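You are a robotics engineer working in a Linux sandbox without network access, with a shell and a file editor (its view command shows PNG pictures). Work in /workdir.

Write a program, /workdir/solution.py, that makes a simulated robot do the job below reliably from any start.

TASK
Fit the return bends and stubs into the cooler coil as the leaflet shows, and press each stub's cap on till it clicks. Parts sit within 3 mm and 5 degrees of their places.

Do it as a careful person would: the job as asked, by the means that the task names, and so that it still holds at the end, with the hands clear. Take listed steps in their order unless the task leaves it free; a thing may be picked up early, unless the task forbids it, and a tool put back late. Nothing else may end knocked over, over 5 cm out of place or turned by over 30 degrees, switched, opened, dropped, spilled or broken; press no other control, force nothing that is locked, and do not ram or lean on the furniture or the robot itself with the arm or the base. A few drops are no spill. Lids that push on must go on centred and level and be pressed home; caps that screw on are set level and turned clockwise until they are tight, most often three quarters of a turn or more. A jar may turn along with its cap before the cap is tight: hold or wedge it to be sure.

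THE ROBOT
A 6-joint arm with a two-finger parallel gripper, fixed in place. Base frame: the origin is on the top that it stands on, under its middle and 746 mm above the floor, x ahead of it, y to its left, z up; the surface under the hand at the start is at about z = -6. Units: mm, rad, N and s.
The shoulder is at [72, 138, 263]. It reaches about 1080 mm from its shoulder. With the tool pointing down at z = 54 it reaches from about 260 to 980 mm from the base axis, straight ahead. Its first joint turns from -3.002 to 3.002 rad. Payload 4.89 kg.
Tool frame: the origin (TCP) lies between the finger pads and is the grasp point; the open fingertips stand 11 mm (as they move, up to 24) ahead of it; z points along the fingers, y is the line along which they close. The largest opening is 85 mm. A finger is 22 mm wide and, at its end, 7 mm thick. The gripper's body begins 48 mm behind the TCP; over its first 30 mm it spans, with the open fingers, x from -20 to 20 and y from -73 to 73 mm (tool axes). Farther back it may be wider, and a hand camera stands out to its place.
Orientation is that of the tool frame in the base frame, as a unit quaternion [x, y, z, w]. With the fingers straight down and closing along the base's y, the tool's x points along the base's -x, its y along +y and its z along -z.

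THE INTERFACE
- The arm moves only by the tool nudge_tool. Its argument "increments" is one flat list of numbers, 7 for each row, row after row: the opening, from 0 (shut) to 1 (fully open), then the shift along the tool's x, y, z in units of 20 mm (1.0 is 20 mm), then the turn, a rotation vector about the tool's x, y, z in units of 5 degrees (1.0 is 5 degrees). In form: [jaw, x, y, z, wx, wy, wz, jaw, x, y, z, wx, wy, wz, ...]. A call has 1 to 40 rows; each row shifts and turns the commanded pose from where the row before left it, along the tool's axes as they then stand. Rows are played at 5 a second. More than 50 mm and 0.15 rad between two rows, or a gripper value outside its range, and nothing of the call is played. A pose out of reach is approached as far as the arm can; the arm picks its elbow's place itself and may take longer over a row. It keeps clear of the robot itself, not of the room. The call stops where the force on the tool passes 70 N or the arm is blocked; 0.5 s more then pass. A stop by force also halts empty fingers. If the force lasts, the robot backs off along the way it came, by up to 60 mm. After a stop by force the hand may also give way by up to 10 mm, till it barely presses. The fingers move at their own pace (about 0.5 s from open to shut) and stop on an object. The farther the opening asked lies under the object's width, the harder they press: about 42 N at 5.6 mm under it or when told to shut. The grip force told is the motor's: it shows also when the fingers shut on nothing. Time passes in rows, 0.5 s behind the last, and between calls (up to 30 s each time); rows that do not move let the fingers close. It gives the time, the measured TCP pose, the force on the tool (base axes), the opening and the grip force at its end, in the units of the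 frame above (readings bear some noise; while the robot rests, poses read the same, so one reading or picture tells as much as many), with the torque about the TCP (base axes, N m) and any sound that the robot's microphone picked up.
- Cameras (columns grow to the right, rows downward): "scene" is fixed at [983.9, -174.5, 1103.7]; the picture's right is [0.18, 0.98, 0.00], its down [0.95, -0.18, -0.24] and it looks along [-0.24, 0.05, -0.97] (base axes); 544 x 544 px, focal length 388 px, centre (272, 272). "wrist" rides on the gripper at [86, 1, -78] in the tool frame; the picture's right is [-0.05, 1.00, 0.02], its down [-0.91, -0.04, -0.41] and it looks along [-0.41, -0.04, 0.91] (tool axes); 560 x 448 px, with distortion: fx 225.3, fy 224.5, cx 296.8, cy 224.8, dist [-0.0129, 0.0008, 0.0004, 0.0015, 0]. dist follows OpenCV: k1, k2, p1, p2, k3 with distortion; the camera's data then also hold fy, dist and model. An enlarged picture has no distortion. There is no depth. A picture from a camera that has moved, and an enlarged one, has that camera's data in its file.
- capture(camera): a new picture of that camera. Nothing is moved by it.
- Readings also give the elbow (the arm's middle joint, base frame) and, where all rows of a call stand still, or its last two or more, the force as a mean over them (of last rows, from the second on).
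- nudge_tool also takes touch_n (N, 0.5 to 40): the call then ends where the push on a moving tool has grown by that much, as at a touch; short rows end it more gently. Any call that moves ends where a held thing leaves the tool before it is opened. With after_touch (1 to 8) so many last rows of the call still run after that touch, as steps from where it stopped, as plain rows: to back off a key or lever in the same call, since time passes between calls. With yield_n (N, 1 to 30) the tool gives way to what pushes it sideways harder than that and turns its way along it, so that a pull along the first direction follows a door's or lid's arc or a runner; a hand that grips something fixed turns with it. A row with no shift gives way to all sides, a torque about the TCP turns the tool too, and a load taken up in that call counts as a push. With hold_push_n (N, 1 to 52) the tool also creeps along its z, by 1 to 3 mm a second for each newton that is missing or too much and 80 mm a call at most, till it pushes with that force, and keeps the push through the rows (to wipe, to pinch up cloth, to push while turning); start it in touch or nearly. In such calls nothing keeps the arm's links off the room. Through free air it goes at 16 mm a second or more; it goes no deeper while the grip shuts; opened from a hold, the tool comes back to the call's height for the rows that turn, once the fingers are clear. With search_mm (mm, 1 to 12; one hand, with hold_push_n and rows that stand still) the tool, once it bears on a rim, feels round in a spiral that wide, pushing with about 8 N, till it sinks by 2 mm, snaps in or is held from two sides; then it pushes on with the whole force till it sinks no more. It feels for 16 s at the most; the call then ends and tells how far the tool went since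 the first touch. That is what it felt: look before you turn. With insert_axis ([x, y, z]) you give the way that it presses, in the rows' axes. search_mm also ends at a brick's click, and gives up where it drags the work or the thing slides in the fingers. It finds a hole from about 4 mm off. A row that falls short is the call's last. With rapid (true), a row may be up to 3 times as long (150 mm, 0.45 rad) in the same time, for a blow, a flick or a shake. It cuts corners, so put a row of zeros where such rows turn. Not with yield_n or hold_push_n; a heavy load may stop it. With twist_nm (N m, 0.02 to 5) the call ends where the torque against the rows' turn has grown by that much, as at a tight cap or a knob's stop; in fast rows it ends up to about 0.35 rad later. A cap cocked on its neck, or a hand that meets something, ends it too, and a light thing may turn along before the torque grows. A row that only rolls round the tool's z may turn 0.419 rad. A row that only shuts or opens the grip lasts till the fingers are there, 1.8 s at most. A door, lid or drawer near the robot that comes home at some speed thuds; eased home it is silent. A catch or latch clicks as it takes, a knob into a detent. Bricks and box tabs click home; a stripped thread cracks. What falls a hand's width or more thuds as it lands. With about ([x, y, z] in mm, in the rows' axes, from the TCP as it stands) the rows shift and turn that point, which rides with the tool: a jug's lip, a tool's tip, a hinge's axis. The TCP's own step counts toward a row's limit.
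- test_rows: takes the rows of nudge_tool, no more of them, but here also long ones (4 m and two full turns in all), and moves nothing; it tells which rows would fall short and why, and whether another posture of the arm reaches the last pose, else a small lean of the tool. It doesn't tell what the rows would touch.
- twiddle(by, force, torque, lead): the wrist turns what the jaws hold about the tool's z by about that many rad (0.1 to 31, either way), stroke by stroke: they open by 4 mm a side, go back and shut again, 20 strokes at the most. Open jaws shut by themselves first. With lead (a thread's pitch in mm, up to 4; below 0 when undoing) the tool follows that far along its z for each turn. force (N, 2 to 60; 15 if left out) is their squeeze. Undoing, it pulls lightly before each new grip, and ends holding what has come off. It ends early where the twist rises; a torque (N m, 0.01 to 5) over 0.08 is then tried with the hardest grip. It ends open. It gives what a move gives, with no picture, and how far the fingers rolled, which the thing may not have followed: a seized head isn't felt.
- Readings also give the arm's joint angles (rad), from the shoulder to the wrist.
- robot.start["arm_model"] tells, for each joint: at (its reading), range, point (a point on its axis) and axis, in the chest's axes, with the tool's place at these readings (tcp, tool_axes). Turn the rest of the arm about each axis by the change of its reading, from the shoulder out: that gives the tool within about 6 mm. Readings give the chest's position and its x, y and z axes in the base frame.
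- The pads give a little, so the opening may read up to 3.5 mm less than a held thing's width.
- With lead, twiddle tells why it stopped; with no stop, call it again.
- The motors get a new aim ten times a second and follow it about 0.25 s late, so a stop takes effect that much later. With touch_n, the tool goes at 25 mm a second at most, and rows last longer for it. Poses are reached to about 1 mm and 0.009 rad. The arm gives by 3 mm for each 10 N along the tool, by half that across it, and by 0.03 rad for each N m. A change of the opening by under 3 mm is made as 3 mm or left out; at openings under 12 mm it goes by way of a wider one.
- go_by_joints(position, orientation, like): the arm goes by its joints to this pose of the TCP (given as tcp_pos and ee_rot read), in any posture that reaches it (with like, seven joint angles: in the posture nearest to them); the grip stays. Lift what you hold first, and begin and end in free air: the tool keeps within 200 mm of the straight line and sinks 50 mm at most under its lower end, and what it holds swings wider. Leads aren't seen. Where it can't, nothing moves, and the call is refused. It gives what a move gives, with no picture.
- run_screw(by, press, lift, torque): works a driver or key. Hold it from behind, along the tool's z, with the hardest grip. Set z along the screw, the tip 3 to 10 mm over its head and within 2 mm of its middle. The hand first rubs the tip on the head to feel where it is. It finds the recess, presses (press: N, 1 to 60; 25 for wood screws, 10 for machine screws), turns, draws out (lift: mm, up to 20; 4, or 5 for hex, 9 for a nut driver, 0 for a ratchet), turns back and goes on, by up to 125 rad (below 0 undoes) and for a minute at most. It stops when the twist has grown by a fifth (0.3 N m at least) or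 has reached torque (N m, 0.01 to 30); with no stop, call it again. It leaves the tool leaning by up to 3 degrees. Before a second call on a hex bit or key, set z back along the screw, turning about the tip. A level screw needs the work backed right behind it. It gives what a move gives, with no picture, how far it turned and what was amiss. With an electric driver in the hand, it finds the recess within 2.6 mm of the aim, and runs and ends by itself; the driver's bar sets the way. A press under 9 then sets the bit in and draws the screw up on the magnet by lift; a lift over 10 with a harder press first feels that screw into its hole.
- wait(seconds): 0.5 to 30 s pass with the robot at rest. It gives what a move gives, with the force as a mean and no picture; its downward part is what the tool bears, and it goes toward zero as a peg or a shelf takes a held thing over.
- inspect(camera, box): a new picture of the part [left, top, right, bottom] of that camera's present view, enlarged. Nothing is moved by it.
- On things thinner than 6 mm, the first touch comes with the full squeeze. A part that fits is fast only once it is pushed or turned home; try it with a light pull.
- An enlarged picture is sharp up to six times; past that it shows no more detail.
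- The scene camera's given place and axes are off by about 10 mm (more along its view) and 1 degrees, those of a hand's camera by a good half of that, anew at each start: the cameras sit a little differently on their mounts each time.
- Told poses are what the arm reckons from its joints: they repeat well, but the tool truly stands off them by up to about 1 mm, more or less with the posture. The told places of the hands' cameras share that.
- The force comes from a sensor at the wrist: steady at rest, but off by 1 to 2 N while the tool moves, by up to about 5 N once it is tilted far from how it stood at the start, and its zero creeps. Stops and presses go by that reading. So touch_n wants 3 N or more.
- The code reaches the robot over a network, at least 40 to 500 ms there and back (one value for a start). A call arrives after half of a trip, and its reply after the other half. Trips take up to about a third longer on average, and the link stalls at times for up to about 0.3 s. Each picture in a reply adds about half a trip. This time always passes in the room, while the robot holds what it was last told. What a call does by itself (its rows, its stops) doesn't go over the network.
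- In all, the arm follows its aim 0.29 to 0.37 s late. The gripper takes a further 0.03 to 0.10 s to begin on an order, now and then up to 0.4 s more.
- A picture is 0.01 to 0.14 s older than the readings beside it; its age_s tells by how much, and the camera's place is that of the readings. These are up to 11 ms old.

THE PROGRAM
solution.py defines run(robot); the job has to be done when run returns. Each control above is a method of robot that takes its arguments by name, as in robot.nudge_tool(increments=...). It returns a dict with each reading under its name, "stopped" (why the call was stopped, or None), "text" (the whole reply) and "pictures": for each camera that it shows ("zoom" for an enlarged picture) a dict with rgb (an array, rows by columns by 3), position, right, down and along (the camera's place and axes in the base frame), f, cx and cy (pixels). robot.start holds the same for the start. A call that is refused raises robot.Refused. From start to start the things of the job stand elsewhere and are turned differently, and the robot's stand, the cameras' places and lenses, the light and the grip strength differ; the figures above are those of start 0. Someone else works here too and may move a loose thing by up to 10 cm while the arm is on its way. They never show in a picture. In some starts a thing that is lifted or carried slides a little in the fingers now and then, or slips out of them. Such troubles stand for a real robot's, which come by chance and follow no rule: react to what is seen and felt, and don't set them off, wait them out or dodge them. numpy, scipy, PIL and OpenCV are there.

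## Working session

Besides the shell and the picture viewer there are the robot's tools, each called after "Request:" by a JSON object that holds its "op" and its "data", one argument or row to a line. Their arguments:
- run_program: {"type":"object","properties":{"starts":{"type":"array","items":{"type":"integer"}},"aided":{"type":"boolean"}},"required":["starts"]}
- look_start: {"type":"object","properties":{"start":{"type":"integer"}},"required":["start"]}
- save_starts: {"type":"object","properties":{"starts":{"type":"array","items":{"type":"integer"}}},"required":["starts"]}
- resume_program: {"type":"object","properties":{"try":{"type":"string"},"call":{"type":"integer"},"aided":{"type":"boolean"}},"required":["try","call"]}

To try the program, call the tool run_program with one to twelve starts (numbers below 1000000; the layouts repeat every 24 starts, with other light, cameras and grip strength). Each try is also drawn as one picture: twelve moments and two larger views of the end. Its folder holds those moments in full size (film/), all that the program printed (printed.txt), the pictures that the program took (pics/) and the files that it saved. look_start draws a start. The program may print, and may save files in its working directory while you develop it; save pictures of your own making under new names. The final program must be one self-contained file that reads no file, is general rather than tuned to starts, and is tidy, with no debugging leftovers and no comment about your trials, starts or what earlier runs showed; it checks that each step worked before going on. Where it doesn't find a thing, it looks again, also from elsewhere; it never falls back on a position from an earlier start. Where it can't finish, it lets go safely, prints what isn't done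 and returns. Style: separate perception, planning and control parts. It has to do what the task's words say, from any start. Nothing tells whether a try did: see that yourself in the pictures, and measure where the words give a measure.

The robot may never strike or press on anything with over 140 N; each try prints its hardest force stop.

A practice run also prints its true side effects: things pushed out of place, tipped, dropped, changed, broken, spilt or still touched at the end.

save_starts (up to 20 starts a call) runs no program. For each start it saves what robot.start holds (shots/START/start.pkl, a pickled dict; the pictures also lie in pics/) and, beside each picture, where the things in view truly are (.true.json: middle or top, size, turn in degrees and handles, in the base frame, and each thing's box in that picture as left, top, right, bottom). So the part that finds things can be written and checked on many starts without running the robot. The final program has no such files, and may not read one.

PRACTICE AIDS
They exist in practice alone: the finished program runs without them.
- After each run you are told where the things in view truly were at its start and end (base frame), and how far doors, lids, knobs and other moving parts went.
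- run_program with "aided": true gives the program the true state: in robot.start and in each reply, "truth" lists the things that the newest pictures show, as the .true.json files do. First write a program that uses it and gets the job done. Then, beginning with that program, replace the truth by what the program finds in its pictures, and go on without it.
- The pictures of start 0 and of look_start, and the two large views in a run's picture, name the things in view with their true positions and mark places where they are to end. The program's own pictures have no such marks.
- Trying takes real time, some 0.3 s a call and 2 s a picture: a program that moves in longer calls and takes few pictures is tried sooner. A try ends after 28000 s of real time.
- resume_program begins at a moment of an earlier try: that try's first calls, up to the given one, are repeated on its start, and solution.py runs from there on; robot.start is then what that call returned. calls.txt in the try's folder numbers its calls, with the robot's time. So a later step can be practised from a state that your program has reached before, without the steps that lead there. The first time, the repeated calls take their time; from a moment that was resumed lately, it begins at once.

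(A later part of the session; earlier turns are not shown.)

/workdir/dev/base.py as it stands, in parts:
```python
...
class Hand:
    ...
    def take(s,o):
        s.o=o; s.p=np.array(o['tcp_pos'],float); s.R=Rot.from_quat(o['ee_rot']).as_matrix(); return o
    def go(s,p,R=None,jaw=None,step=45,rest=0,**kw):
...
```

View /workdir/v/a.png

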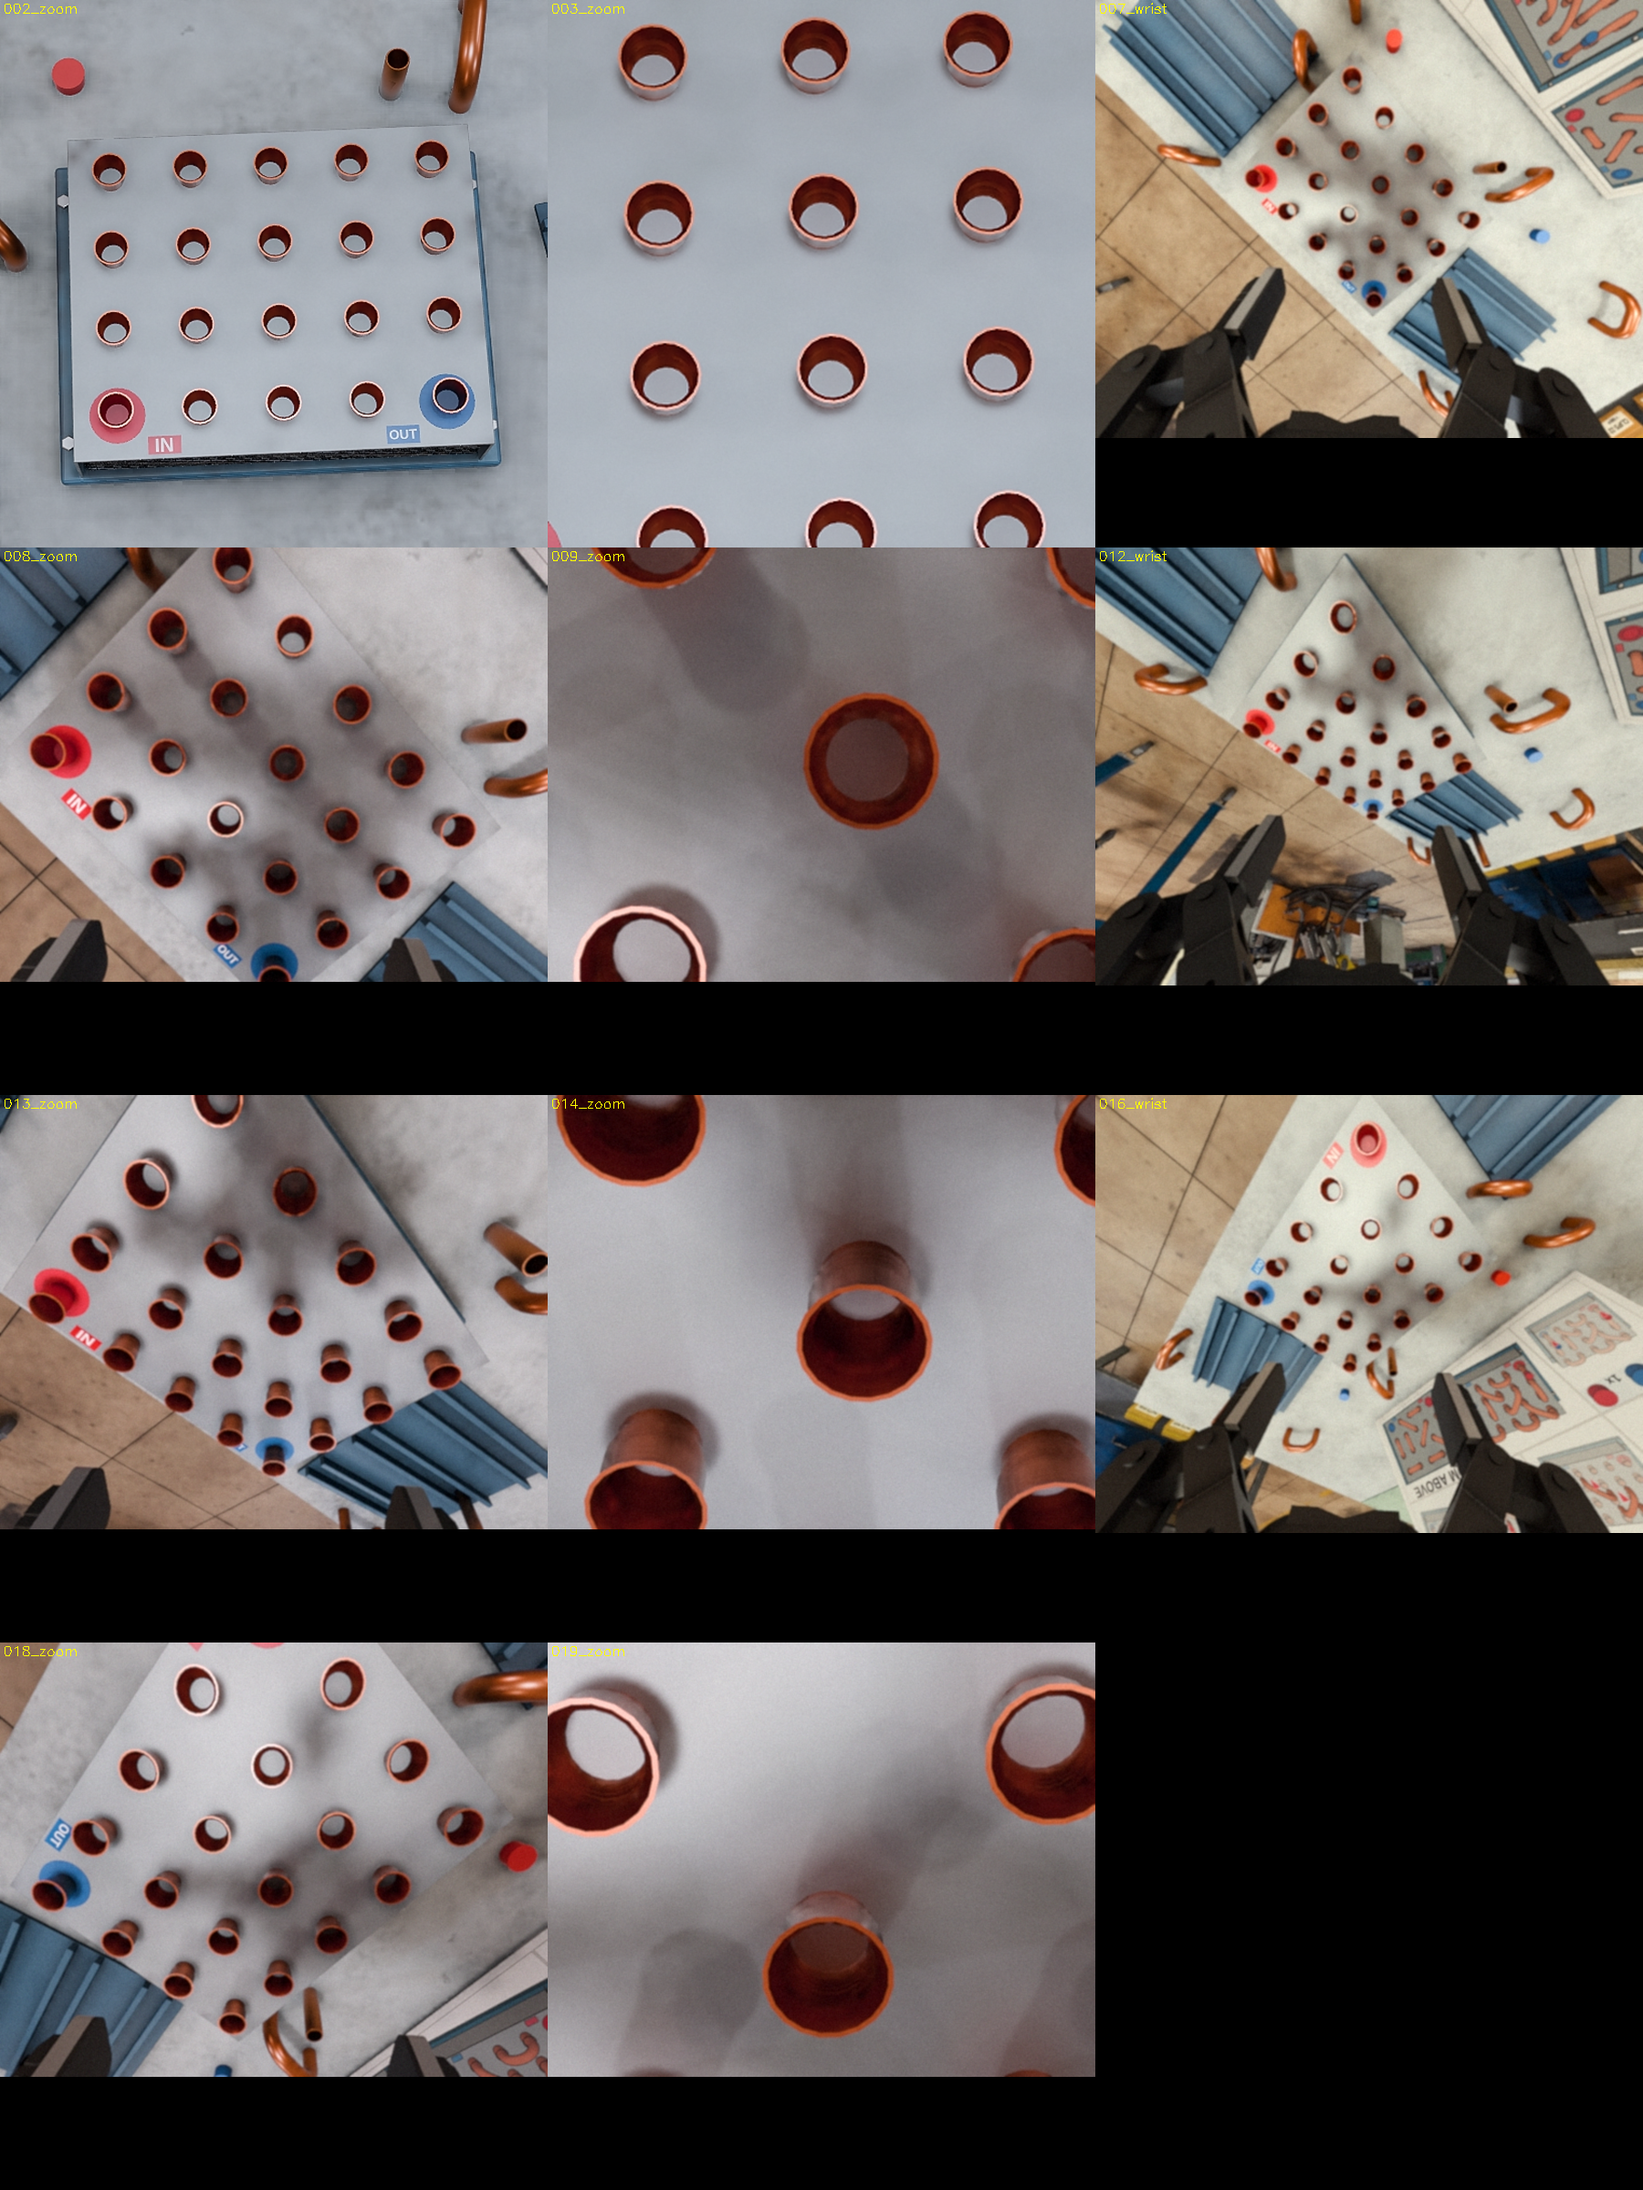

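View /workdir/v/b.png

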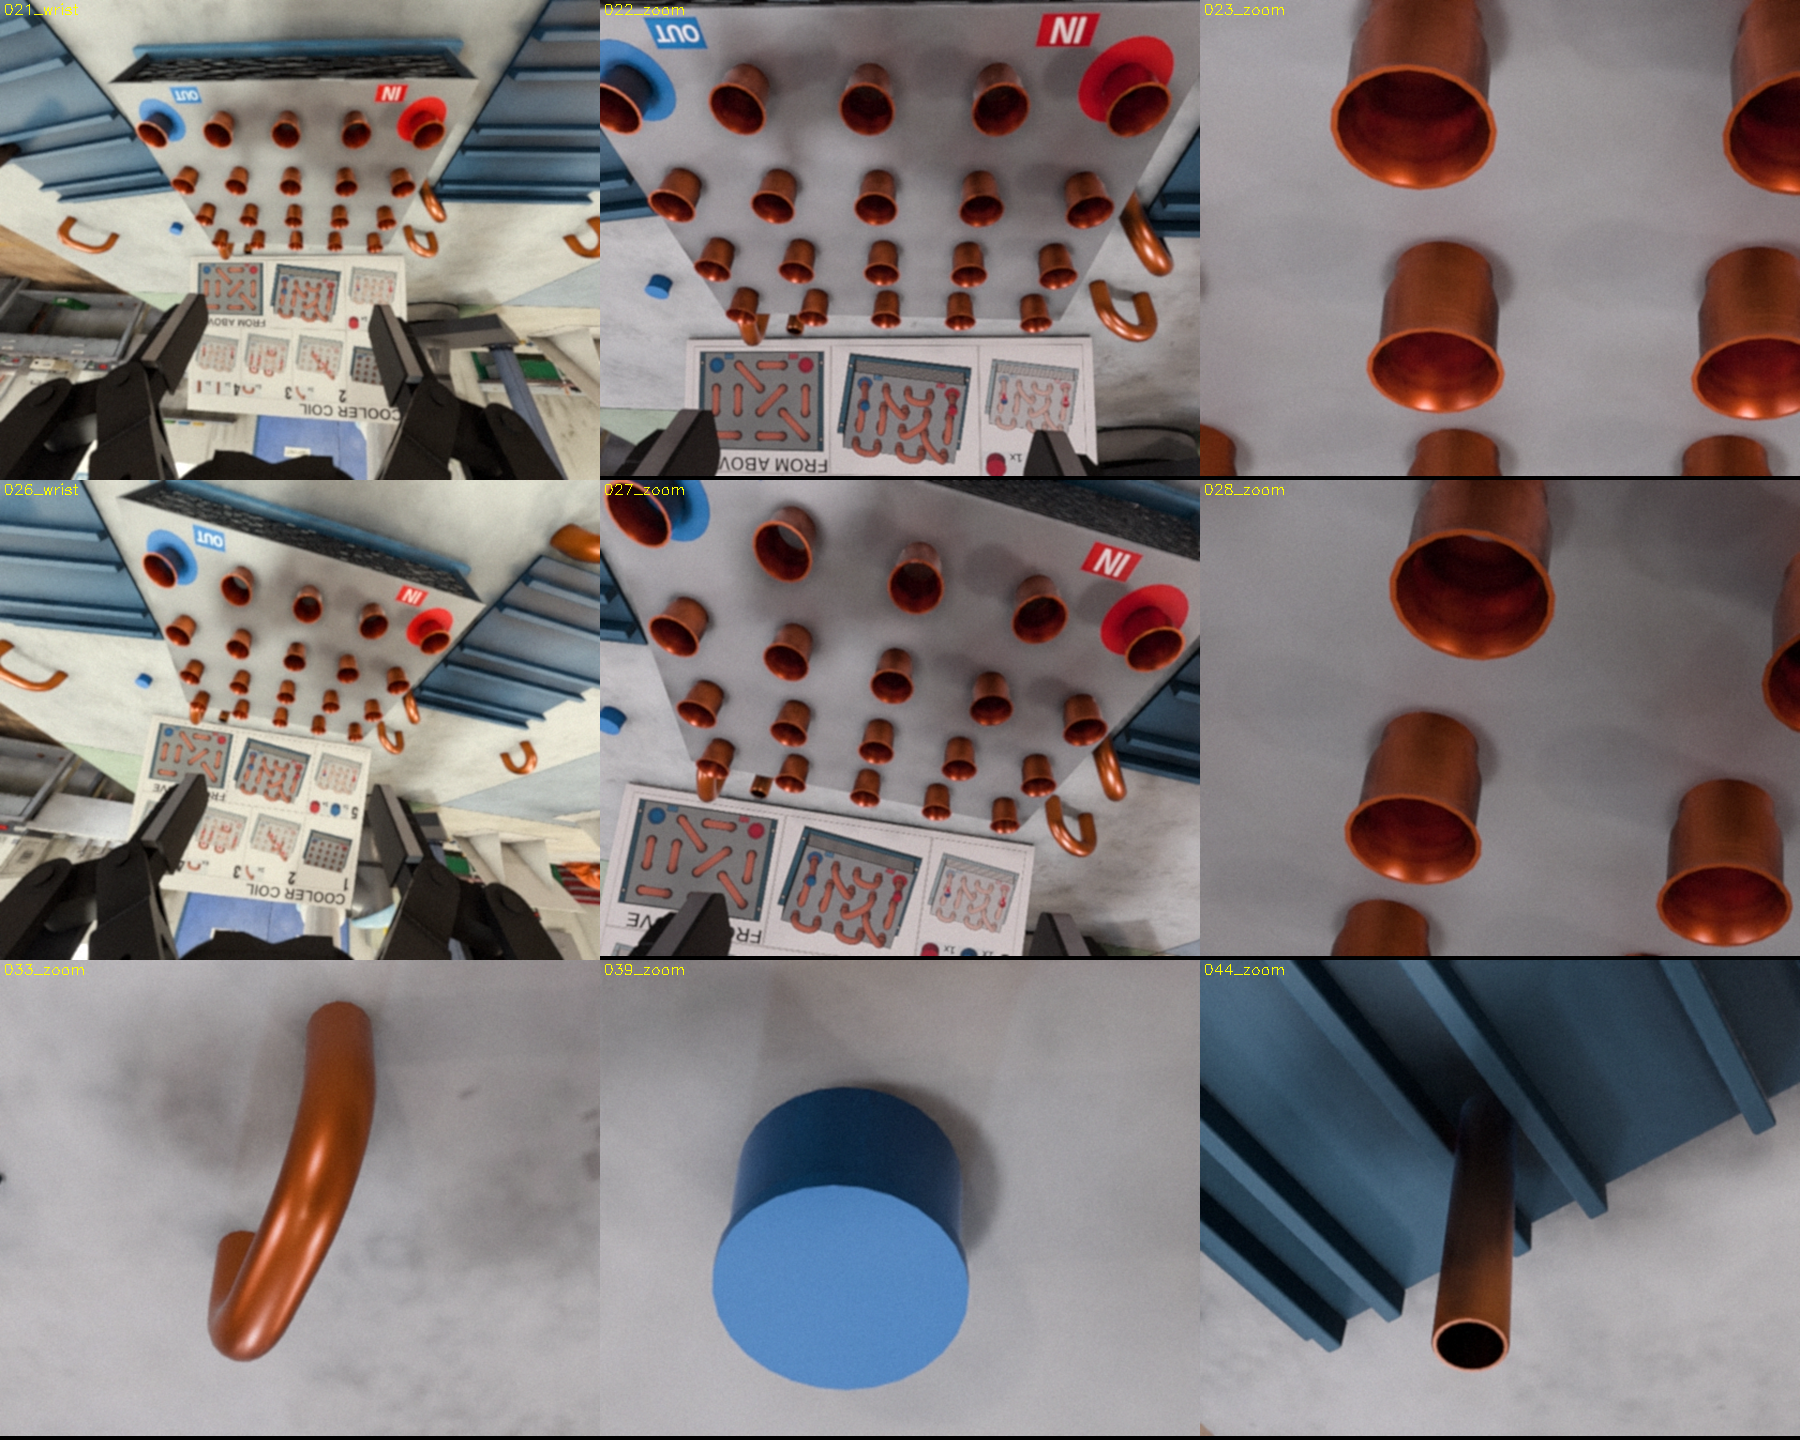

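```bash
cd /workdir; ls . dev runs runs/005_start13; cat runs/005_start13/calls.txt | head -20
```

```text
.:
dev
mont.py
pics
runs
shots
solution.py
start0
v

dev:
base.py

runs:
003_start13
005_start13

runs/005_start13:
calls.txt
film
film.png
pics
printed.txt
shots.pkl
solution.py
1 1.9 s nudge_tool
2 2.3 s inspect
3 2.8 s inspect
4 6.0 s nudge_tool
5 9.1 s nudge_tool
6 9.5 s capture
7 10.0 s inspect
8 10.4 s inspect
9 12.6 s nudge_tool
10 12.9 s capture
11 13.3 s inspect
12 13.8 s inspect
13 17.4 s nudge_tool
14 17.8 s capture
15 18.2 s inspect
16 18.7 s inspect
17 21.5 s nudge_tool
18 21.8 s capture
19 22.3 s inspect
20 22.7 s inspect
```

```bash
cd /workdir; cat > dev/coil0.py <<'E'
import pickle, numpy as np, cv2, sys, time, glob, os
from scipy.spatial.transform import Rotation as Rot
from scipy import ndimage as ndi
class View:
    def __init__(s,p):
        s.rgb=np.asarray(p['rgb'],np.float32); s.pos=np.array(p['position'],float)
        s.R=Rot.from_matrix(np.column_stack([p['right'],p['down'],p['along']])).as_matrix()
        s.f=p['f']; s.c=np.array([p['cx'],p['cy']])-0.5
    def project(s,X):
        d=(np.asarray(X)-s.pos)@s.R
        return s.c+s.f*d[...,:2]/np.maximum(d[...,2:],1)
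    def sample(s,img,X,border=0):
        uv=s.project(X).astype(np.float32)
        return cv2.remap(img,uv[...,0],uv[...,1],cv2.INTER_LINEAR,borderValue=border)
GRID=np.array([(i-2,j-1.5) for j in range(4) for i in range(5)])
GAPS=np.array([(i-1.5,j-1) for j in range(3) for i in range(4)]+[(i-1.5,j-1.5) for j in range(4) for i in range(4)]+[(i-2,j-1) for j in range(3) for i in range(5)])
def rot2(a): return np.array([[np.cos(a),-np.sin(a)],[np.sin(a),np.cos(a)]])
def coarse(v):
    cell=3.
    xs=np.arange(150,1150,cell); ys=np.arange(-700,700,cell)
    P=np.stack(list(np.meshgrid(xs,ys,indexing='ij'))+[np.full((len(xs),len(ys)),78.)],-1)
    g=v.sample(np.log(v.rgb[...,1]+15),P,border=4.5)
    d=cv2.GaussianBlur(g,(0,0),16/cell)-cv2.GaussianBlur(g,(0,0),7.5/cell)
    pk=(d==ndi.maximum_filter(d,7))&(d>0.04)
    pts=P[pk][:,:2]
    dist=ndi.distance_transform_edt(~pk)*cell
    near=np.exp(-(dist/7)**2)
    from scipy.spatial import cKDTree
    pr=cKDTree(pts).query_pairs(3*56,output_type='ndarray')
    a,b=pts[pr[:,0]],pts[pr[:,1]]
    k=np.linalg.norm(a-b,axis=1)>3*42; a,b=a[k],b[k]
    ey=(b-a)/3; ex=np.c_[ey[:,1],-ey[:,0]]
    best=(0,)
    def at(m,Q):
        i=np.clip(np.rint((Q[...,0]-xs[0])/cell).astype(int),0,len(xs)-1); j=np.clip(np.rint((Q[...,1]-ys[0])/cell).astype(int),0,len(ys)-1)
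        return m[i,j]
    for col in range(-2,3):
        c=(a+b)/2-col*ex
        L=lambda G:c[:,None]+G[None,:,:1]*ex[:,None]+G[None,:,1:]*ey[:,None]
        sc=at(near,L(GRID)).mean(1)-at(near,L(GAPS)).mean(1)
        i=sc.argmax()
        if sc[i]>best[0]: best=(sc[i],c[i],ex[i])
    s,c,ex=best
    for _ in range(2):
        Q=c+GRID@np.array([ex,[-ex[1],ex[0]]])
        dd,ii=cKDTree(pts).query(Q); k=dd<10
        A=np.c_[np.ones(k.sum()),GRID[k]@[1,1j]]
        sol=np.linalg.lstsq(A,pts[ii[k]]@[1,1j],rcond=None)[0]
        c=np.array([sol[0].real,sol[0].imag]); ex=np.array([sol[1].real,sol[1].imag])
    Q=c+GRID@np.array([ex,[-ex[1],ex[0]]])
    t=np.linspace(0,2*np.pi,24); ring=Q[[0,4,19,15]][:,None]+13*np.c_[np.cos(t),np.sin(t)]
    rb=v.sample(np.log((v.rgb[...,0]+15)/(v.rgb[...,2]+15)),np.concatenate([ring,np.full((4,24,1),68.)],-1)).mean(1)
    side=rb[0]-rb[1]-rb[2]+rb[3]
    if side<0: ex=-ex
    return s,c,np.arctan2(ex[1],ex[0]),np.hypot(*ex),side
if __name__=='__main__':
  out={}
  for s in sorted(map(int,os.listdir('shots')),key=lambda s:(s%24,s)):
    d=pickle.load(open(f'shots/{s}/start.pkl','rb')); t=time.time()
    r=coarse(View(d['pictures']['scene'])); out[s]=r
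    print(s%24,s,round(r[0],2),r[1].round(),np.degrees(r[2]).round(),r[3].round(1),round(r[4],2),round(time.time()-t,2))
  pickle.dump(out,open('dev/coarse.pkl','wb'))
E
python3 dev/coil0.py
```

```text
0 0 0.94 [623.  -6.] 41.0 51.6 -0.61 0.03
0 24 0.87 [672. -32.] 41.0 52.0 -0.84 0.03
0 48 0.93 [657.   3.] 40.0 53.9 -0.57 0.03
0 72 0.91 [659.  -4.] 40.0 51.6 -1.72 0.03
0 123456 0.86 [628.  -3.] 40.0 52.6 -0.67 0.02
1 1 0.91 [ 667. -268.] 41.0 53.5 -0.97 0.03
1 25 0.89 [ 694. -251.] 43.0 52.1 -0.53 0.03
1 49 0.87 [ 700. -225.] 42.0 50.8 -1.6 0.03
2 2 0.86 [ 647. -274.] 41.0 52.7 -1.11 0.02
2 26 0.88 [ 681. -274.] 41.0 49.4 -0.85 0.03
3 3 0.93 [ 681. -410.] 87.0 49.1 -0.57 0.03
3 27 0.89 [ 673. -400.] 88.0 48.3 -0.36 0.03
4 4 0.92 [ 635. -106.] 128.0 48.3 -0.34 0.02
4 28 0.93 [ 629. -116.] 131.0 48.7 -0.52 0.02
5 5 0.93 [ 697. -262.] 42.0 48.0 -0.53 0.02
5 29 0.94 [ 703. -263.] 44.0 47.8 -0.43 0.02
6 6 0.91 [649.  18.] 41.0 46.8 -0.64 0.03
6 30 0.91 [616.  44.] 41.0 48.0 -0.74 0.03
7 7 0.97 [579. -85.] 40.0 46.8 -0.7 0.03
7 31 0.95 [575. -79.] 40.0 48.0 -0.8 0.03
8 8 0.58 [ 348. -670.] -90.0 48.4 0.15 0.02
9 9 0.94 [ 487. -392.] 2.0 49.9 -0.48 0.03
9 777777 0.9 [ 525. -403.] 0.0 49.3 1.33 0.03
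10 10 0.93 [646. -81.] 133.0 45.8 -0.41 0.02
11 11 0.95 [568. 136.] 48.0 48.4 -0.76 0.03
12 12 0.91 [ 702. -306.] 38.0 47.5 -0.97 0.03
13 13 0.9 [ 719. -146.] 46.0 48.0 -0.5 0.03
14 14 0.93 [ 728. -333.] 41.0 46.8 -1.08 0.03
15 15 0.93 [ 693. -201.] 43.0 45.9 -0.58 0.03
15 39 0.85 [ 720. -211.] 43.0 45.5 -0.66 0.03
15 63 0.9 [ 704. -204.] 43.0 46.7 -0.86 0.03
15 5007 0.93 [ 723. -212.] 42.0 45.8 -0.43 0.03
15 99999 0.9 [ 707. -207.] 44.0 46.2 -0.61 0.03
16 16 0.94 [644. -58.] 39.0 49.5 -0.84 0.03
16 1000 0.9 [646. -29.] 40.0 48.9 -1.13 0.03
17 17 0.95 [664. -37.] 137.0 46.8 -0.52 0.02
17 1001 0.93 [660. -40.] 137.0 47.2 -0.52 0.03
18 18 0.86 [ 653. -364.] 89.0 53.5 -0.53 0.02
19 19 0.84 [664. -40.] 138.0 47.5 -0.39 0.03
20 20 0.91 [ 703. -223.] 44.0 48.1 -0.75 0.02
21 21 0.94 [ 735. -160.] 48.0 48.3 -0.76 0.03
22 22 0.91 [ 698. -300.] 41.0 52.1 -0.64 0.02
22 46 0.89 [ 711. -306.] 41.0 53.9 -0.58 0.02
23 23 0.96 [385. 437.] 94.0 47.1 -0.85 0.02
```

```bash
cd /workdir; cat > dev/coil1.py <<'E'
import sys; sys.path.insert(0,'dev')
from coil0 import *
from scipy.optimize import least_squares
import copy
S=pickle.load(open('runs/005_start13/shots.pkl','rb'))
idx=[3,6,9,12,15]
views=[View(S[i]['pic']) for i in idx]
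def corrected(v,k):
    w=copy.copy(v); w.pos=v.pos+v.R@k[:3]; w.R=v.R@Rot.from_rotvec(k[3:6]/200).as_matrix(); w.f=v.f*(1+k[6]/200); return w
def sockets(c): return np.c_[c[:2]+c[4]*GRID@rot2(c[3]).T,np.full(20,c[2])]
def rims(v,c,reach,common):
    cell=0.25; r=0.187*c[4]; n=int((r+2.5+reach)/cell); g=np.arange(-n,n+1)*cell
    off=np.stack(list(np.meshgrid(g,g,indexing='ij'))+[np.zeros((len(g),)*2)],-1)
    m=int((r+2.5)/cell); gg=np.arange(-m,m+1)*cell; rr=np.hypot(*np.meshgrid(gg,gg))-r
    sg=0.9 if common else 0.45
    T=(rr*np.exp(-rr**2/2/sg**2)/(rr+r+1e-3)).astype(np.float32); T/=np.abs(T).sum()/2
    F=np.log(v.rgb[...,0]+15)
    Q=sockets(c)
    Rs=[]
    for q in Q:
        pa=v.sample(F,q+off,4.8); pa=np.minimum(pa,np.percentile(pa,60))
        Rs.append(cv2.matchTemplate(pa,T,cv2.TM_CCORR))
    if common: Rs=[np.mean(Rs,0)]*20
    out=[];sc=[]
    for q,R in zip(Q,Rs):
        i,j=np.unravel_index(R[1:-1,1:-1].argmax(),(len(R)-2,)*2); i+=1;j+=1
        di=np.clip((R[i-1,j]-R[i+1,j])/(2*(R[i-1,j]+R[i+1,j]-2*R[i,j])-1e-9),-1,1); dj=np.clip((R[i,j-1]-R[i,j+1])/(2*(R[i,j-1]+R[i,j+1]-2*R[i,j])-1e-9),-1,1)
        out.append(q+[(i+di-(n-m))*cell,(j+dj-(n-m))*cell,0]); sc.append(R[i,j])
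    return v.project(np.array(out)),np.array(sc)
r=coarse(views[0]); print(r)
c=np.array([*r[1],78,r[2],r[3]]); k=np.zeros(7)
for it,(reach,common) in enumerate([(14,True),(5,False),(2.5,False),(1.5,False)]):
    obs=[]
    for v in views:
        uv,sc=rims(corrected(v,k),c,reach,common)
        ok=(uv>20).all(1)&(uv<[540,425]).all(1)
        obs.append((uv,ok,sc))
    def res(x,prior=True):
        o=[]
        for v,(uv,ok,sc) in zip(views,obs):
            Q=sockets(x[:5]); o.append(((corrected(v,x[5:]).project(Q)-uv)*(((Q-v.pos)@v.R[:,2])/v.f)[:,None])[ok].ravel())
        return np.concatenate(o+[x[5:]*np.array([.03,.03,.03,.1,.1,.1,float(sys.argv[1])])]) if prior else o
    x=least_squares(res,np.r_[c,k],loss='soft_l1',f_scale=0.3).x; c,k=x[:5],x[5:]
    print(c.round(3),k.round(2),[round(float(np.sqrt(np.mean(o**2))),2) for o in res(x,False)],[o.reshape(-1,2).mean(0).round(2) for o in res(x,False)])
print([o[2].round(2) for o in obs])
pickle.dump((c,k),open('dev/cal13.pkl','wb'))
ims=[]
t=np.linspace(0,2*np.pi,40)
for i in (4,7,13,16):
    v=corrected(View(S[i]['pic']),k); im=cv2.resize(S[i]['pic']['rgb'][:,:,::-1],None,fx=1.5,fy=1.5)
    for q in sockets(c):
        for rr,dz in((0.187*c[4],0),(0.207*c[4],0),(0.19*c[4],-0.36*c[4])):
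            for u in v.project(q+np.c_[rr*np.cos(t),rr*np.sin(t),0*t+dz]): cv2.circle(im,tuple(int(a) for a in np.rint((u+.5)*1.5-.5)),1,(0,255,0),-1)
    ims.append(im)
cv2.imwrite('v/a.png',np.vstack([np.hstack(ims[:2]),np.hstack(ims[2:])]))
E
python3 dev/coil1.py 0.01 | head -5; python3 dev/coil1.py 100
```

```text
(np.float64(0.829376462079157), array([ 733.05, -156.1 ]), np.float64(0.7988267698484578), np.float64(49.82288452594055), np.float32(-1.9641521))
[ 733.061 -153.005   86.13     0.799   57.623] [  4.08   2.89 -55.42  -0.89   0.17   0.08   6.46] [0.74, 0.21, 0.82, 1.37, 0.79] [array([0.15, 0.44]), array([ 0.03, -0.08]), array([ 0.25, -1.05]), array([-1.6,  0.2]), array([0.19, 0.18])]
[ 730.183 -151.277   85.992    0.814   50.889] [  2.98  -3.   -10.96  -1.25   2.03  -1.58  -0.53] [0.16, 0.14, 0.12, 0.21, 0.24] [array([0.03, 0.09]), array([-0.01, -0.06]), array([ 0.05, -0.08]), array([-0.05,  0.04]), array([-0.03,  0.08])]
[ 729.857 -151.313   86.158    0.803   50.14 ] [ 3.72 -3.53 -7.97 -1.3   1.12  0.45 -0.07] [0.22, 0.1, 0.13, 0.09, 0.11] [array([0.05, 0.05]), array([-0.07,  0.02]), array([ 0.05, -0.01]), array([-0.02, -0.03]), array([ 0.  , -0.01])]
[ 729.854 -151.314   86.153    0.803   50.16 ] [ 3.78 -3.48 -8.1  -1.26  1.06  0.57 -0.01] [0.23, 0.1, 0.14, 0.09, 0.11] [array([0.06, 0.05]), array([-0.07,  0.02]), array([ 0.05, -0.01]), array([-0.02, -0.03]), array([ 0.01, -0.01])]
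(np.float64(0.829376462079157), array([ 733.05, -156.1 ]), np.float64(0.7988267698484578), np.float64(49.82288452594055), np.float32(-1.9641521))
[ 733.594 -152.999   86.808    0.806   59.916] [  3.82   4.83 -58.51  -0.59   0.7   -1.13   0.  ] [0.81, 0.11, 0.71, 1.43, 0.83] [array([0.1 , 0.41]), array([ 0.04, -0.11]), array([ 0.33, -0.87]), array([-1.68,  0.32]), array([0.19, 0.35])]
[ 730.105 -151.251   85.945    0.816   50.621] [  2.96  -3.5  -10.38  -1.52   2.08  -1.91  -0.  ] [0.15, 0.15, 0.13, 0.45, 0.46] [array([0.02, 0.08]), array([-0.  , -0.05]), array([ 0.08, -0.08]), array([-0.1 ,  0.12]), array([-0.08,  0.16])]
[ 729.848 -151.307   86.125    0.804   50.083] [ 3.67 -3.61 -7.75 -1.33  1.17  0.39 -0.  ] [0.22, 0.11, 0.13, 0.09, 0.11] [array([0.05, 0.06]), array([-0.07,  0.01]), array([ 0.05, -0.02]), array([-0.03, -0.03]), array([ 0.01, -0.01])]
[ 729.851 -151.313   86.147    0.803   50.142] [ 3.77 -3.5  -8.02 -1.27  1.07  0.56 -0.  ] [0.23, 0.1, 0.14, 0.08, 0.11] [array([0.06, 0.05]), array([-0.07,  0.02]), array([ 0.05, -0.02]), array([-0.02, -0.03]), array([ 0.01, -0.01])]
[array([0.37, 0.46, 0.48, 0.37, 0.4 , 0.43, 0.32, 0.42, 0.37, 0.45, 0.46,
       0.29, 0.27, 0.31, 0.45, 0.18, 0.47, 0.32, 0.4 , 0.47],
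      dtype=float32), array([0.43, 0.45, 0.39, 0.28, 0.25, 0.51, 0.48, 0.48, 0.4 , 0.28, 0.46,
       0.45, 0.45, 0.47, 0.31, 0.23, 0.38, 0.51, 0.5 , 0.37],
      dtype=float32), array([0.  , 0.55, 0.49, 0.46, 0.51, 0.56, 0.55, 0.45, 0.49, 0.37, 0.48,
       0.34, 0.34, 0.41, 0.37, 0.34, 0.29, 0.37, 0.38, 0.37],
      dtype=float32), array([0.47, 0.43, 0.46, 0.61, 0.35, 0.36, 0.37, 0.48, 0.49, 0.39, 0.23,
       0.26, 0.3 , 0.27, 0.25, 0.15, 0.18, 0.22, 0.16, 0.13],
      dtype=float32), array([0.46, 0.44, 0.39, 0.39, 0.6 , 0.32, 0.35, 0.44, 0.44, 0.5 , 0.23,
       0.26, 0.29, 0.29, 0.31, 0.15, 0.2 , 0.21, 0.21, 0.18],
      dtype=float32)]
```

View /workdir/v/a.png

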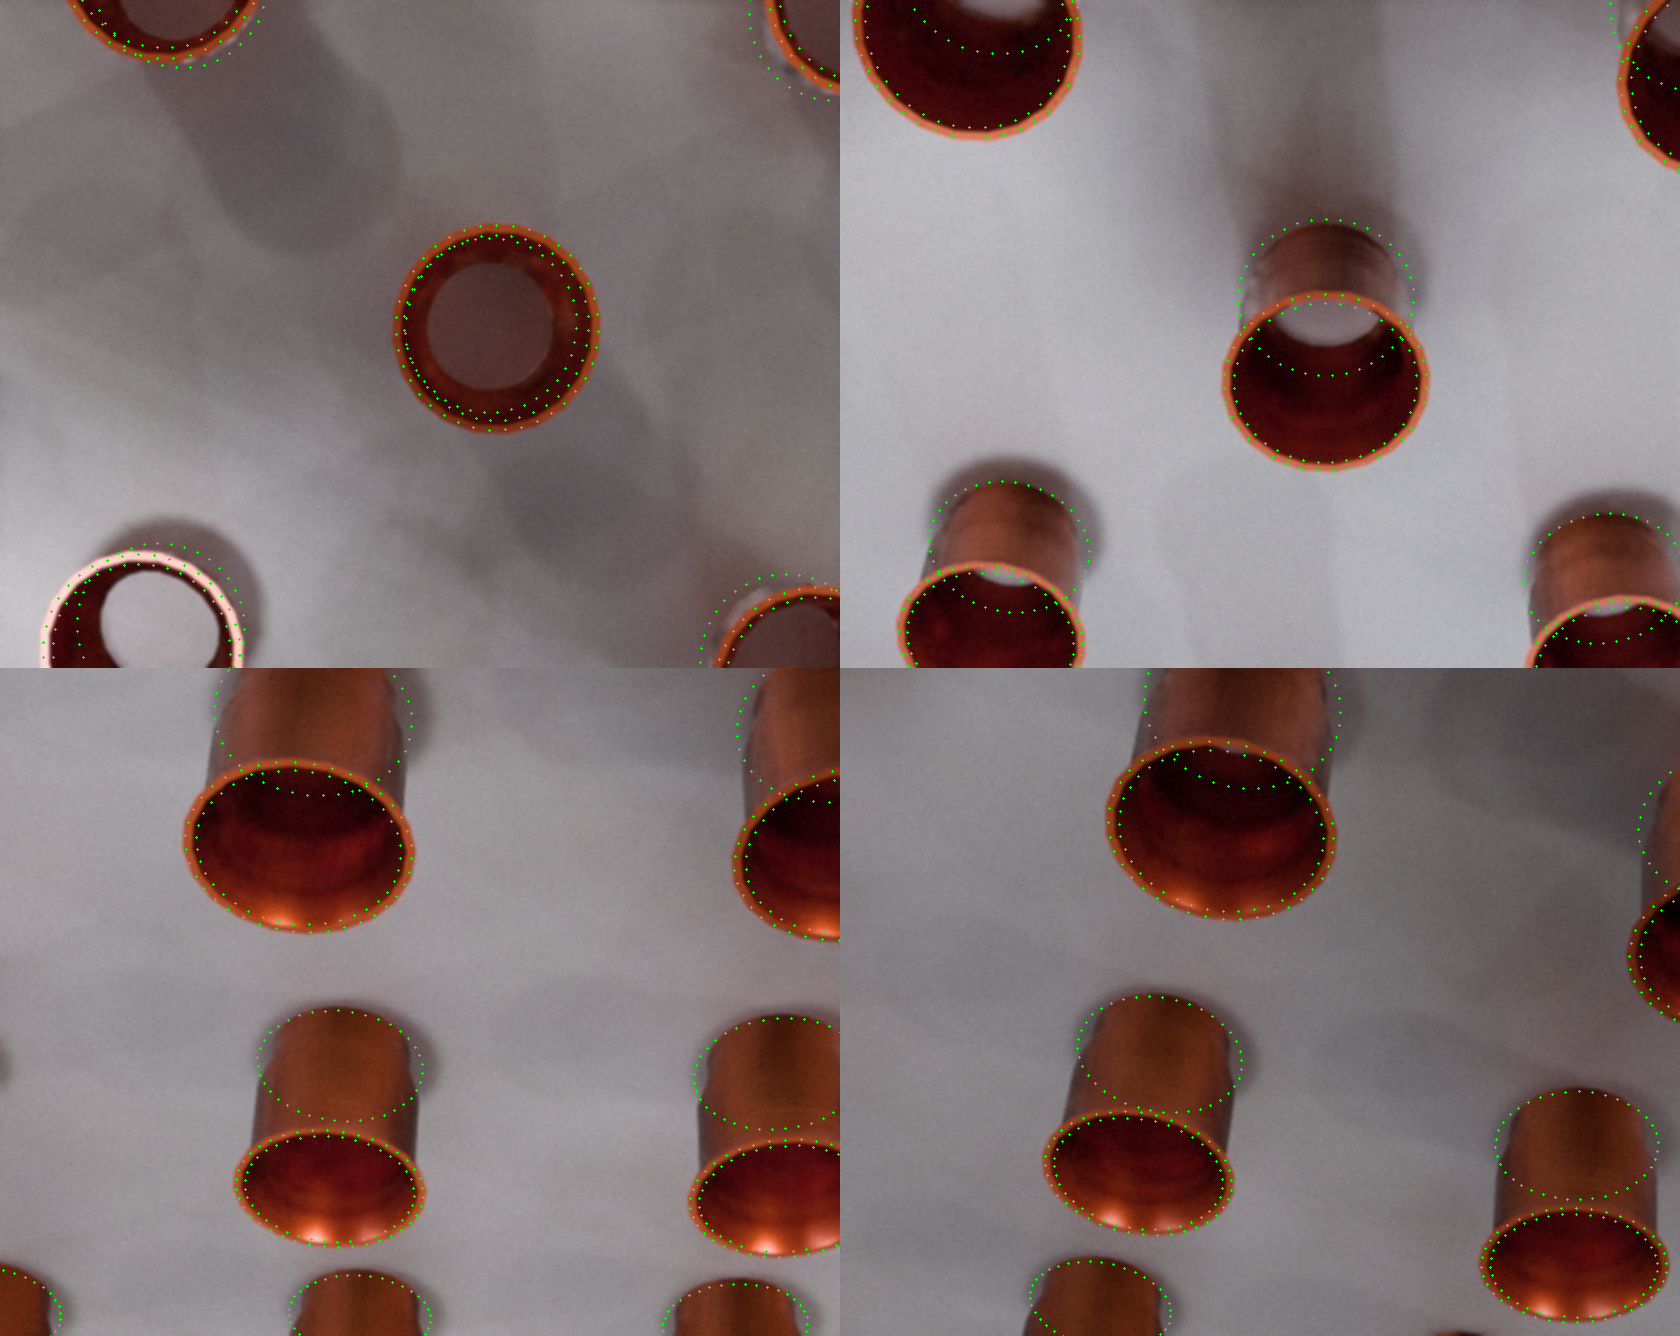

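```bash
cd /workdir; sed -e 's/return np.concatenate(o+\[/return np.concatenate(o+[[30*(x[4]-48.0)]]*30+[/' dev/coil1.py > dev/coil1b.py; python3 dev/coil1b.py 100 | head -5
cat dev/base.py > solution.py; cat >> solution.py <<'E'
def raw(h,row,n=1,rest=0,**kw):
    p,R=h.p,h.R
    o=h.take(h.robot.nudge_tool(increments=([h.jaw]+[x/20 for x in row[:3]]+[x/5 for x in row[3:]])*n+[h.jaw,0,0,0,0,0,0]*rest,**kw))
    print('raw',row,n,'->',(R.T@(h.p-p)).round(2),np.degrees(Rot.from_matrix(R.T@h.R).as_rotvec()).round(2),h.p,o['time'])
def run(robot):
    h=Hand(robot)
    h.go([560,100,380]); h.go([700,-150,300]); h.go([700,-150,200])
    for i in range(3): raw(h,[0]*6)
    o=robot.wait(seconds=1); print(o['text'])
    for d in (0.2,0.2,0.2,-0.2,-0.2,-0.2,0.5,0.5,-0.5,-0.5,1,1,-1,-1,3,-3,10,-10,30,-30):
        raw(h,[d,0,0,0,0,0])
    for d in (0.3,0.3,0.3,-0.3,-0.3,1,-1,10,-10):
        raw(h,[0,d,0,0,0,0])
    for d in (0.3,0.3,-0.3,-0.3,1,-1,10,-10,30,-30):
        raw(h,[0,0,d,0,0,0])
    raw(h,[0,0,2,0,0,0],10); raw(h,[0,0,-2,0,0,0],10); raw(h,[0,0,2,0,0,0],10,touch_n=5); raw(h,[0,0,-2,0,0,0],10,touch_n=5)
    for d in (0.2,0.2,-0.2,-0.2,1,-1,5,-5):
        raw(h,[0,0,0,0,0,d])
    for d in (0.2,0.2,-0.2,-0.2,1,-1,5,-5):
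        raw(h,[0,0,0,0,d,0])
    print(robot.test_rows(increments=[1,-20,0,5,0,0,0]))
    print(robot.test_rows(increments=[1,-2,0,0,0,0,0]))
    print(robot.test_rows(increments=[1,0,0,0,0,0,50]))
E
```

```text
(np.float64(0.829376462079157), array([ 733.05, -156.1 ]), np.float64(0.7988267698484578), np.float64(49.82288452594055), np.float32(-1.9641521))
[ 730.044 -152.048   84.216    0.802   48.   ] [ 3.66 -2.88 -1.9   0.15  0.26 -0.43  0.  ] [1.03, 0.14, 1.02, 1.06, 0.77] [array([0.4 , 0.54]), array([-0.05, -0.09]), array([ 0.87, -0.99]), array([-1.1,  0.6]), array([-0.12,  0.07])]
[ 729.359 -151.116   85.451    0.81    48.   ] [ 3.21 -5.09  2.01 -1.37  1.65 -0.66 -0.  ] [0.17, 0.12, 0.12, 0.18, 0.25] [array([0.07, 0.09]), array([-0.09,  0.01]), array([ 0.1 , -0.07]), array([0.06, 0.07]), array([-0.18, -0.03])]
[ 729.285 -151.16    85.655    0.803   48.   ] [ 3.6  -5.01  2.02 -1.3   1.16  0.45  0.  ] [0.22, 0.12, 0.15, 0.1, 0.14] [array([0.08, 0.08]), array([-0.11,  0.03]), array([ 0.11, -0.04]), array([0.06, 0.03]), array([-0.12, -0.08])]
[ 729.272 -151.161   85.652    0.803   48.   ] [ 3.66 -4.96  2.03 -1.26  1.09  0.58  0.  ] [0.23, 0.13, 0.16, 0.11, 0.15] [array([0.09, 0.08]), array([-0.12,  0.03]), array([ 0.11, -0.05]), array([0.06, 0.03]), array([-0.12, -0.08])]
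```

Request:
{"op": "run_program", "data": {
  "starts": [13],
  "aided": true
}}

```text
start 13: the program ran to its end; ended at 86 s after 69 calls; force stops 0; side effects: none; picture: runs/006_start13/film.png
truly, at the start (base frame, mm): long return bend middle [887.0, 249.0, 21.0], turned 179.0 degrees; short return bend middle [689.0, -402.0, 21.0], turned -105.0 degrees; short return bend middle [312.0, -381.0, 21.0], turned -35.0 degrees; short return bend middle [567.0, -236.0, 24.0], turned -1.0 degrees; long return bend middle [702.0, 63.0, 21.0], turned -54.0 degrees; short return bend middle [465.0, -516.0, 21.0], turned -31.0 degrees; short return bend middle [521.0, -569.0, 21.0], turned -92.0 degrees; short return bend middle [477.0, -189.0, 21.0], turned 26.0 degrees; long return bend middle [1067.0, -6.0, 21.0], turned -128.0 degrees; short copper stub middle [683.0, 11.0, 24.0], turned 165.0 degrees; long copper stub middle [982.0, 96.0, 43.0], turned 82.0 degrees; red stub cap middle [528.0, -127.0, 3.0], turned -135.0 degrees; blue stub cap middle [776.0, 118.0, 3.0], turned -170.0 degrees; coil leaflet middle [488.0, 105.0, 138.0], turned 50.0 degrees; die set leaflet middle [163.0, 415.0, 138.0], turned -135.0 degrees
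truly, at the end (base frame, mm): long return bend middle [887.0, 249.0, 21.0], turned 179.0 degrees; short return bend middle [689.0, -402.0, 21.0], turned -105.0 degrees; short return bend middle [312.0, -381.0, 21.0], turned -35.0 degrees; short return bend middle [567.0, -236.0, 24.0], turned -1.0 degrees; long return bend middle [702.0, 63.0, 21.0], turned -54.0 degrees; short return bend middle [465.0, -516.0, 21.0], turned -31.0 degrees; short return bend middle [521.0, -569.0, 21.0], turned -92.0 degrees; short return bend middle [477.0, -189.0, 21.0], turned 26.0 degrees; long return bend middle [1067.0, -6.0, 21.0], turned -128.0 degrees; short copper stub middle [683.0, 11.0, 24.0], turned 165.0 degrees; long copper stub middle [982.0, 96.0, 43.0], turned 82.0 degrees; red stub cap middle [528.0, -127.0, 3.0], turned -135.0 degrees; blue stub cap middle [776.0, 118.0, 3.0], turned -170.0 degrees; bend rack middle [545.0, -369.0, 4.0], turned 46.0 degrees; coil leaflet middle [488.0, 105.0, 138.0], turned 50.0 degrees; bend rack middle [943.0, 41.0, 4.0], turned 55.0 degrees
of the arm reaches the last pose)', 'would fall short': 'row 1 (row 1: joint 6 at its end (1 is at the shoulder); short by 1.0 mm and 0.873 rad; another posture of the arm reaches the last pose)', 'truth': [{'name': 'long return bend', 'centre': [887.0, 249.0, 21.0], 'size': [83.0, 15.0, 53.0], 'yaw': 179.0, 'tilt': 0, 'foot_top_z': [-5.0, 47.0]}, {'name': 'short return bend', 'centre': [689.0, -402.0, 21.0], 'size': [63.0, 15.0, 53.0], 'yaw': -105.0, 'tilt': 0, 'foot_top_z': [-5.0, 48.0]}, {'name': 'short return bend', 'centre': [312.0, -381.0, 21.0], 'size': [63.0, 15.0, 53.0], 'yaw': -35.0, 'tilt': 0, 'foot_top_z': [-5.0, 48.0]}, {'name': 'short return bend', 'centre': [567.0, -236.0,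 24.0], 'size': [63.0, 15.0, 53.0], 'yaw': -1.0, 'tilt': 6, 'foot_top_z': [-5.0, 54.0]}, {'name': 'long return bend', 'centre': [702.0, 63.0, 21.0], 'size': [83.0, 15.0, 53.0], 'yaw': -54.0, 'tilt': 0, 'foot_top_z': [-5.0, 47.0]}, {'name': 'short return bend', 'centre': [465.0, -516.0, 21.0], 'size': [63.0, 15.0, 53.0], 'yaw': -31.0, 'tilt': 0, 'foot_top_z': [-5.0, 48.0]}, {'name': 'short return bend', 'centre': [521.0, -569.0, 21.0], 'size': [63.0, 15.0, 53.0], 'yaw': -92.0, 'tilt': 0, 'foot_top_z': [-5.0, 48.0]}, {'name': 'short return bend', 'centre': [477.0, -189.0, 21.0], 'size': [63.0, 15.0, 53.0], 'yaw': 26.0, 'tilt': 0, 'foot_top_z': [-5.0, 48.0]}, {'name': 'long return bend', 'centre': [1067.0, -6.0, 21.0], 'size': [83.0, 15.0, 53.0], 'yaw': -128.0, 'tilt': 0, 'foot_top_z': [-5.0, 47.0]}, {'name': 'short copper stub', 'centre': [683.0, 11.0, 24.0], 'size': [15.0, 15.0, 57.0], 'yaw': 165.0, 'tilt': 0, 'foot_top_z': [-5.0, 52.0]}, {'name': 'long copper stub', 'centre': [982.0, 96.0, 43.0], 'size': [15.0, 15.0, 86.0], 'yaw': 82.0, 'tilt': 0, 'foot_top_z': [0.0, 86.0]}, {'name': 'red stub cap', 'centre': [528.0, -127.0, 3.0], 'size': [21.0, 21.0, 15.0], 'yaw': -135.0, 'tilt': 0, 'foot_top_z': [-5.0, 10.0]}, {'name': 'blue stub cap', 'centre': [776.0, 118.0, 3.0], 'size': [21.0, 21.0, 15.0], 'yaw': -170.0, 'tilt': 0, 'foot_top_z': [-5.0, 10.0]}, {'name': 'bend rack', 'centre': [545.0, -369.0, 4.0], 'size': [206.0, 202.0, 18.0], 'yaw': 46.0, 'tilt': 0, 'foot_top_z': [-5.0, 13.0]}, {'name': 'coil leaflet', 'centre': [488.0, 105.0, 138.0], 'size': [454.0, 208.0, 287.0], 'yaw': 50.0, 'tilt': 0, 'foot_top_z': [-5.0, 282.0]}, {'name': 'bend rack', 'centre': [943.0, 41.0, 4.0], 'size': [206.0, 202.0, 18.0], 'yaw': 55.0, 'tilt': 0, 'foot_top_z': [-5.0, 13.0]}], 'pictures': {}}
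```

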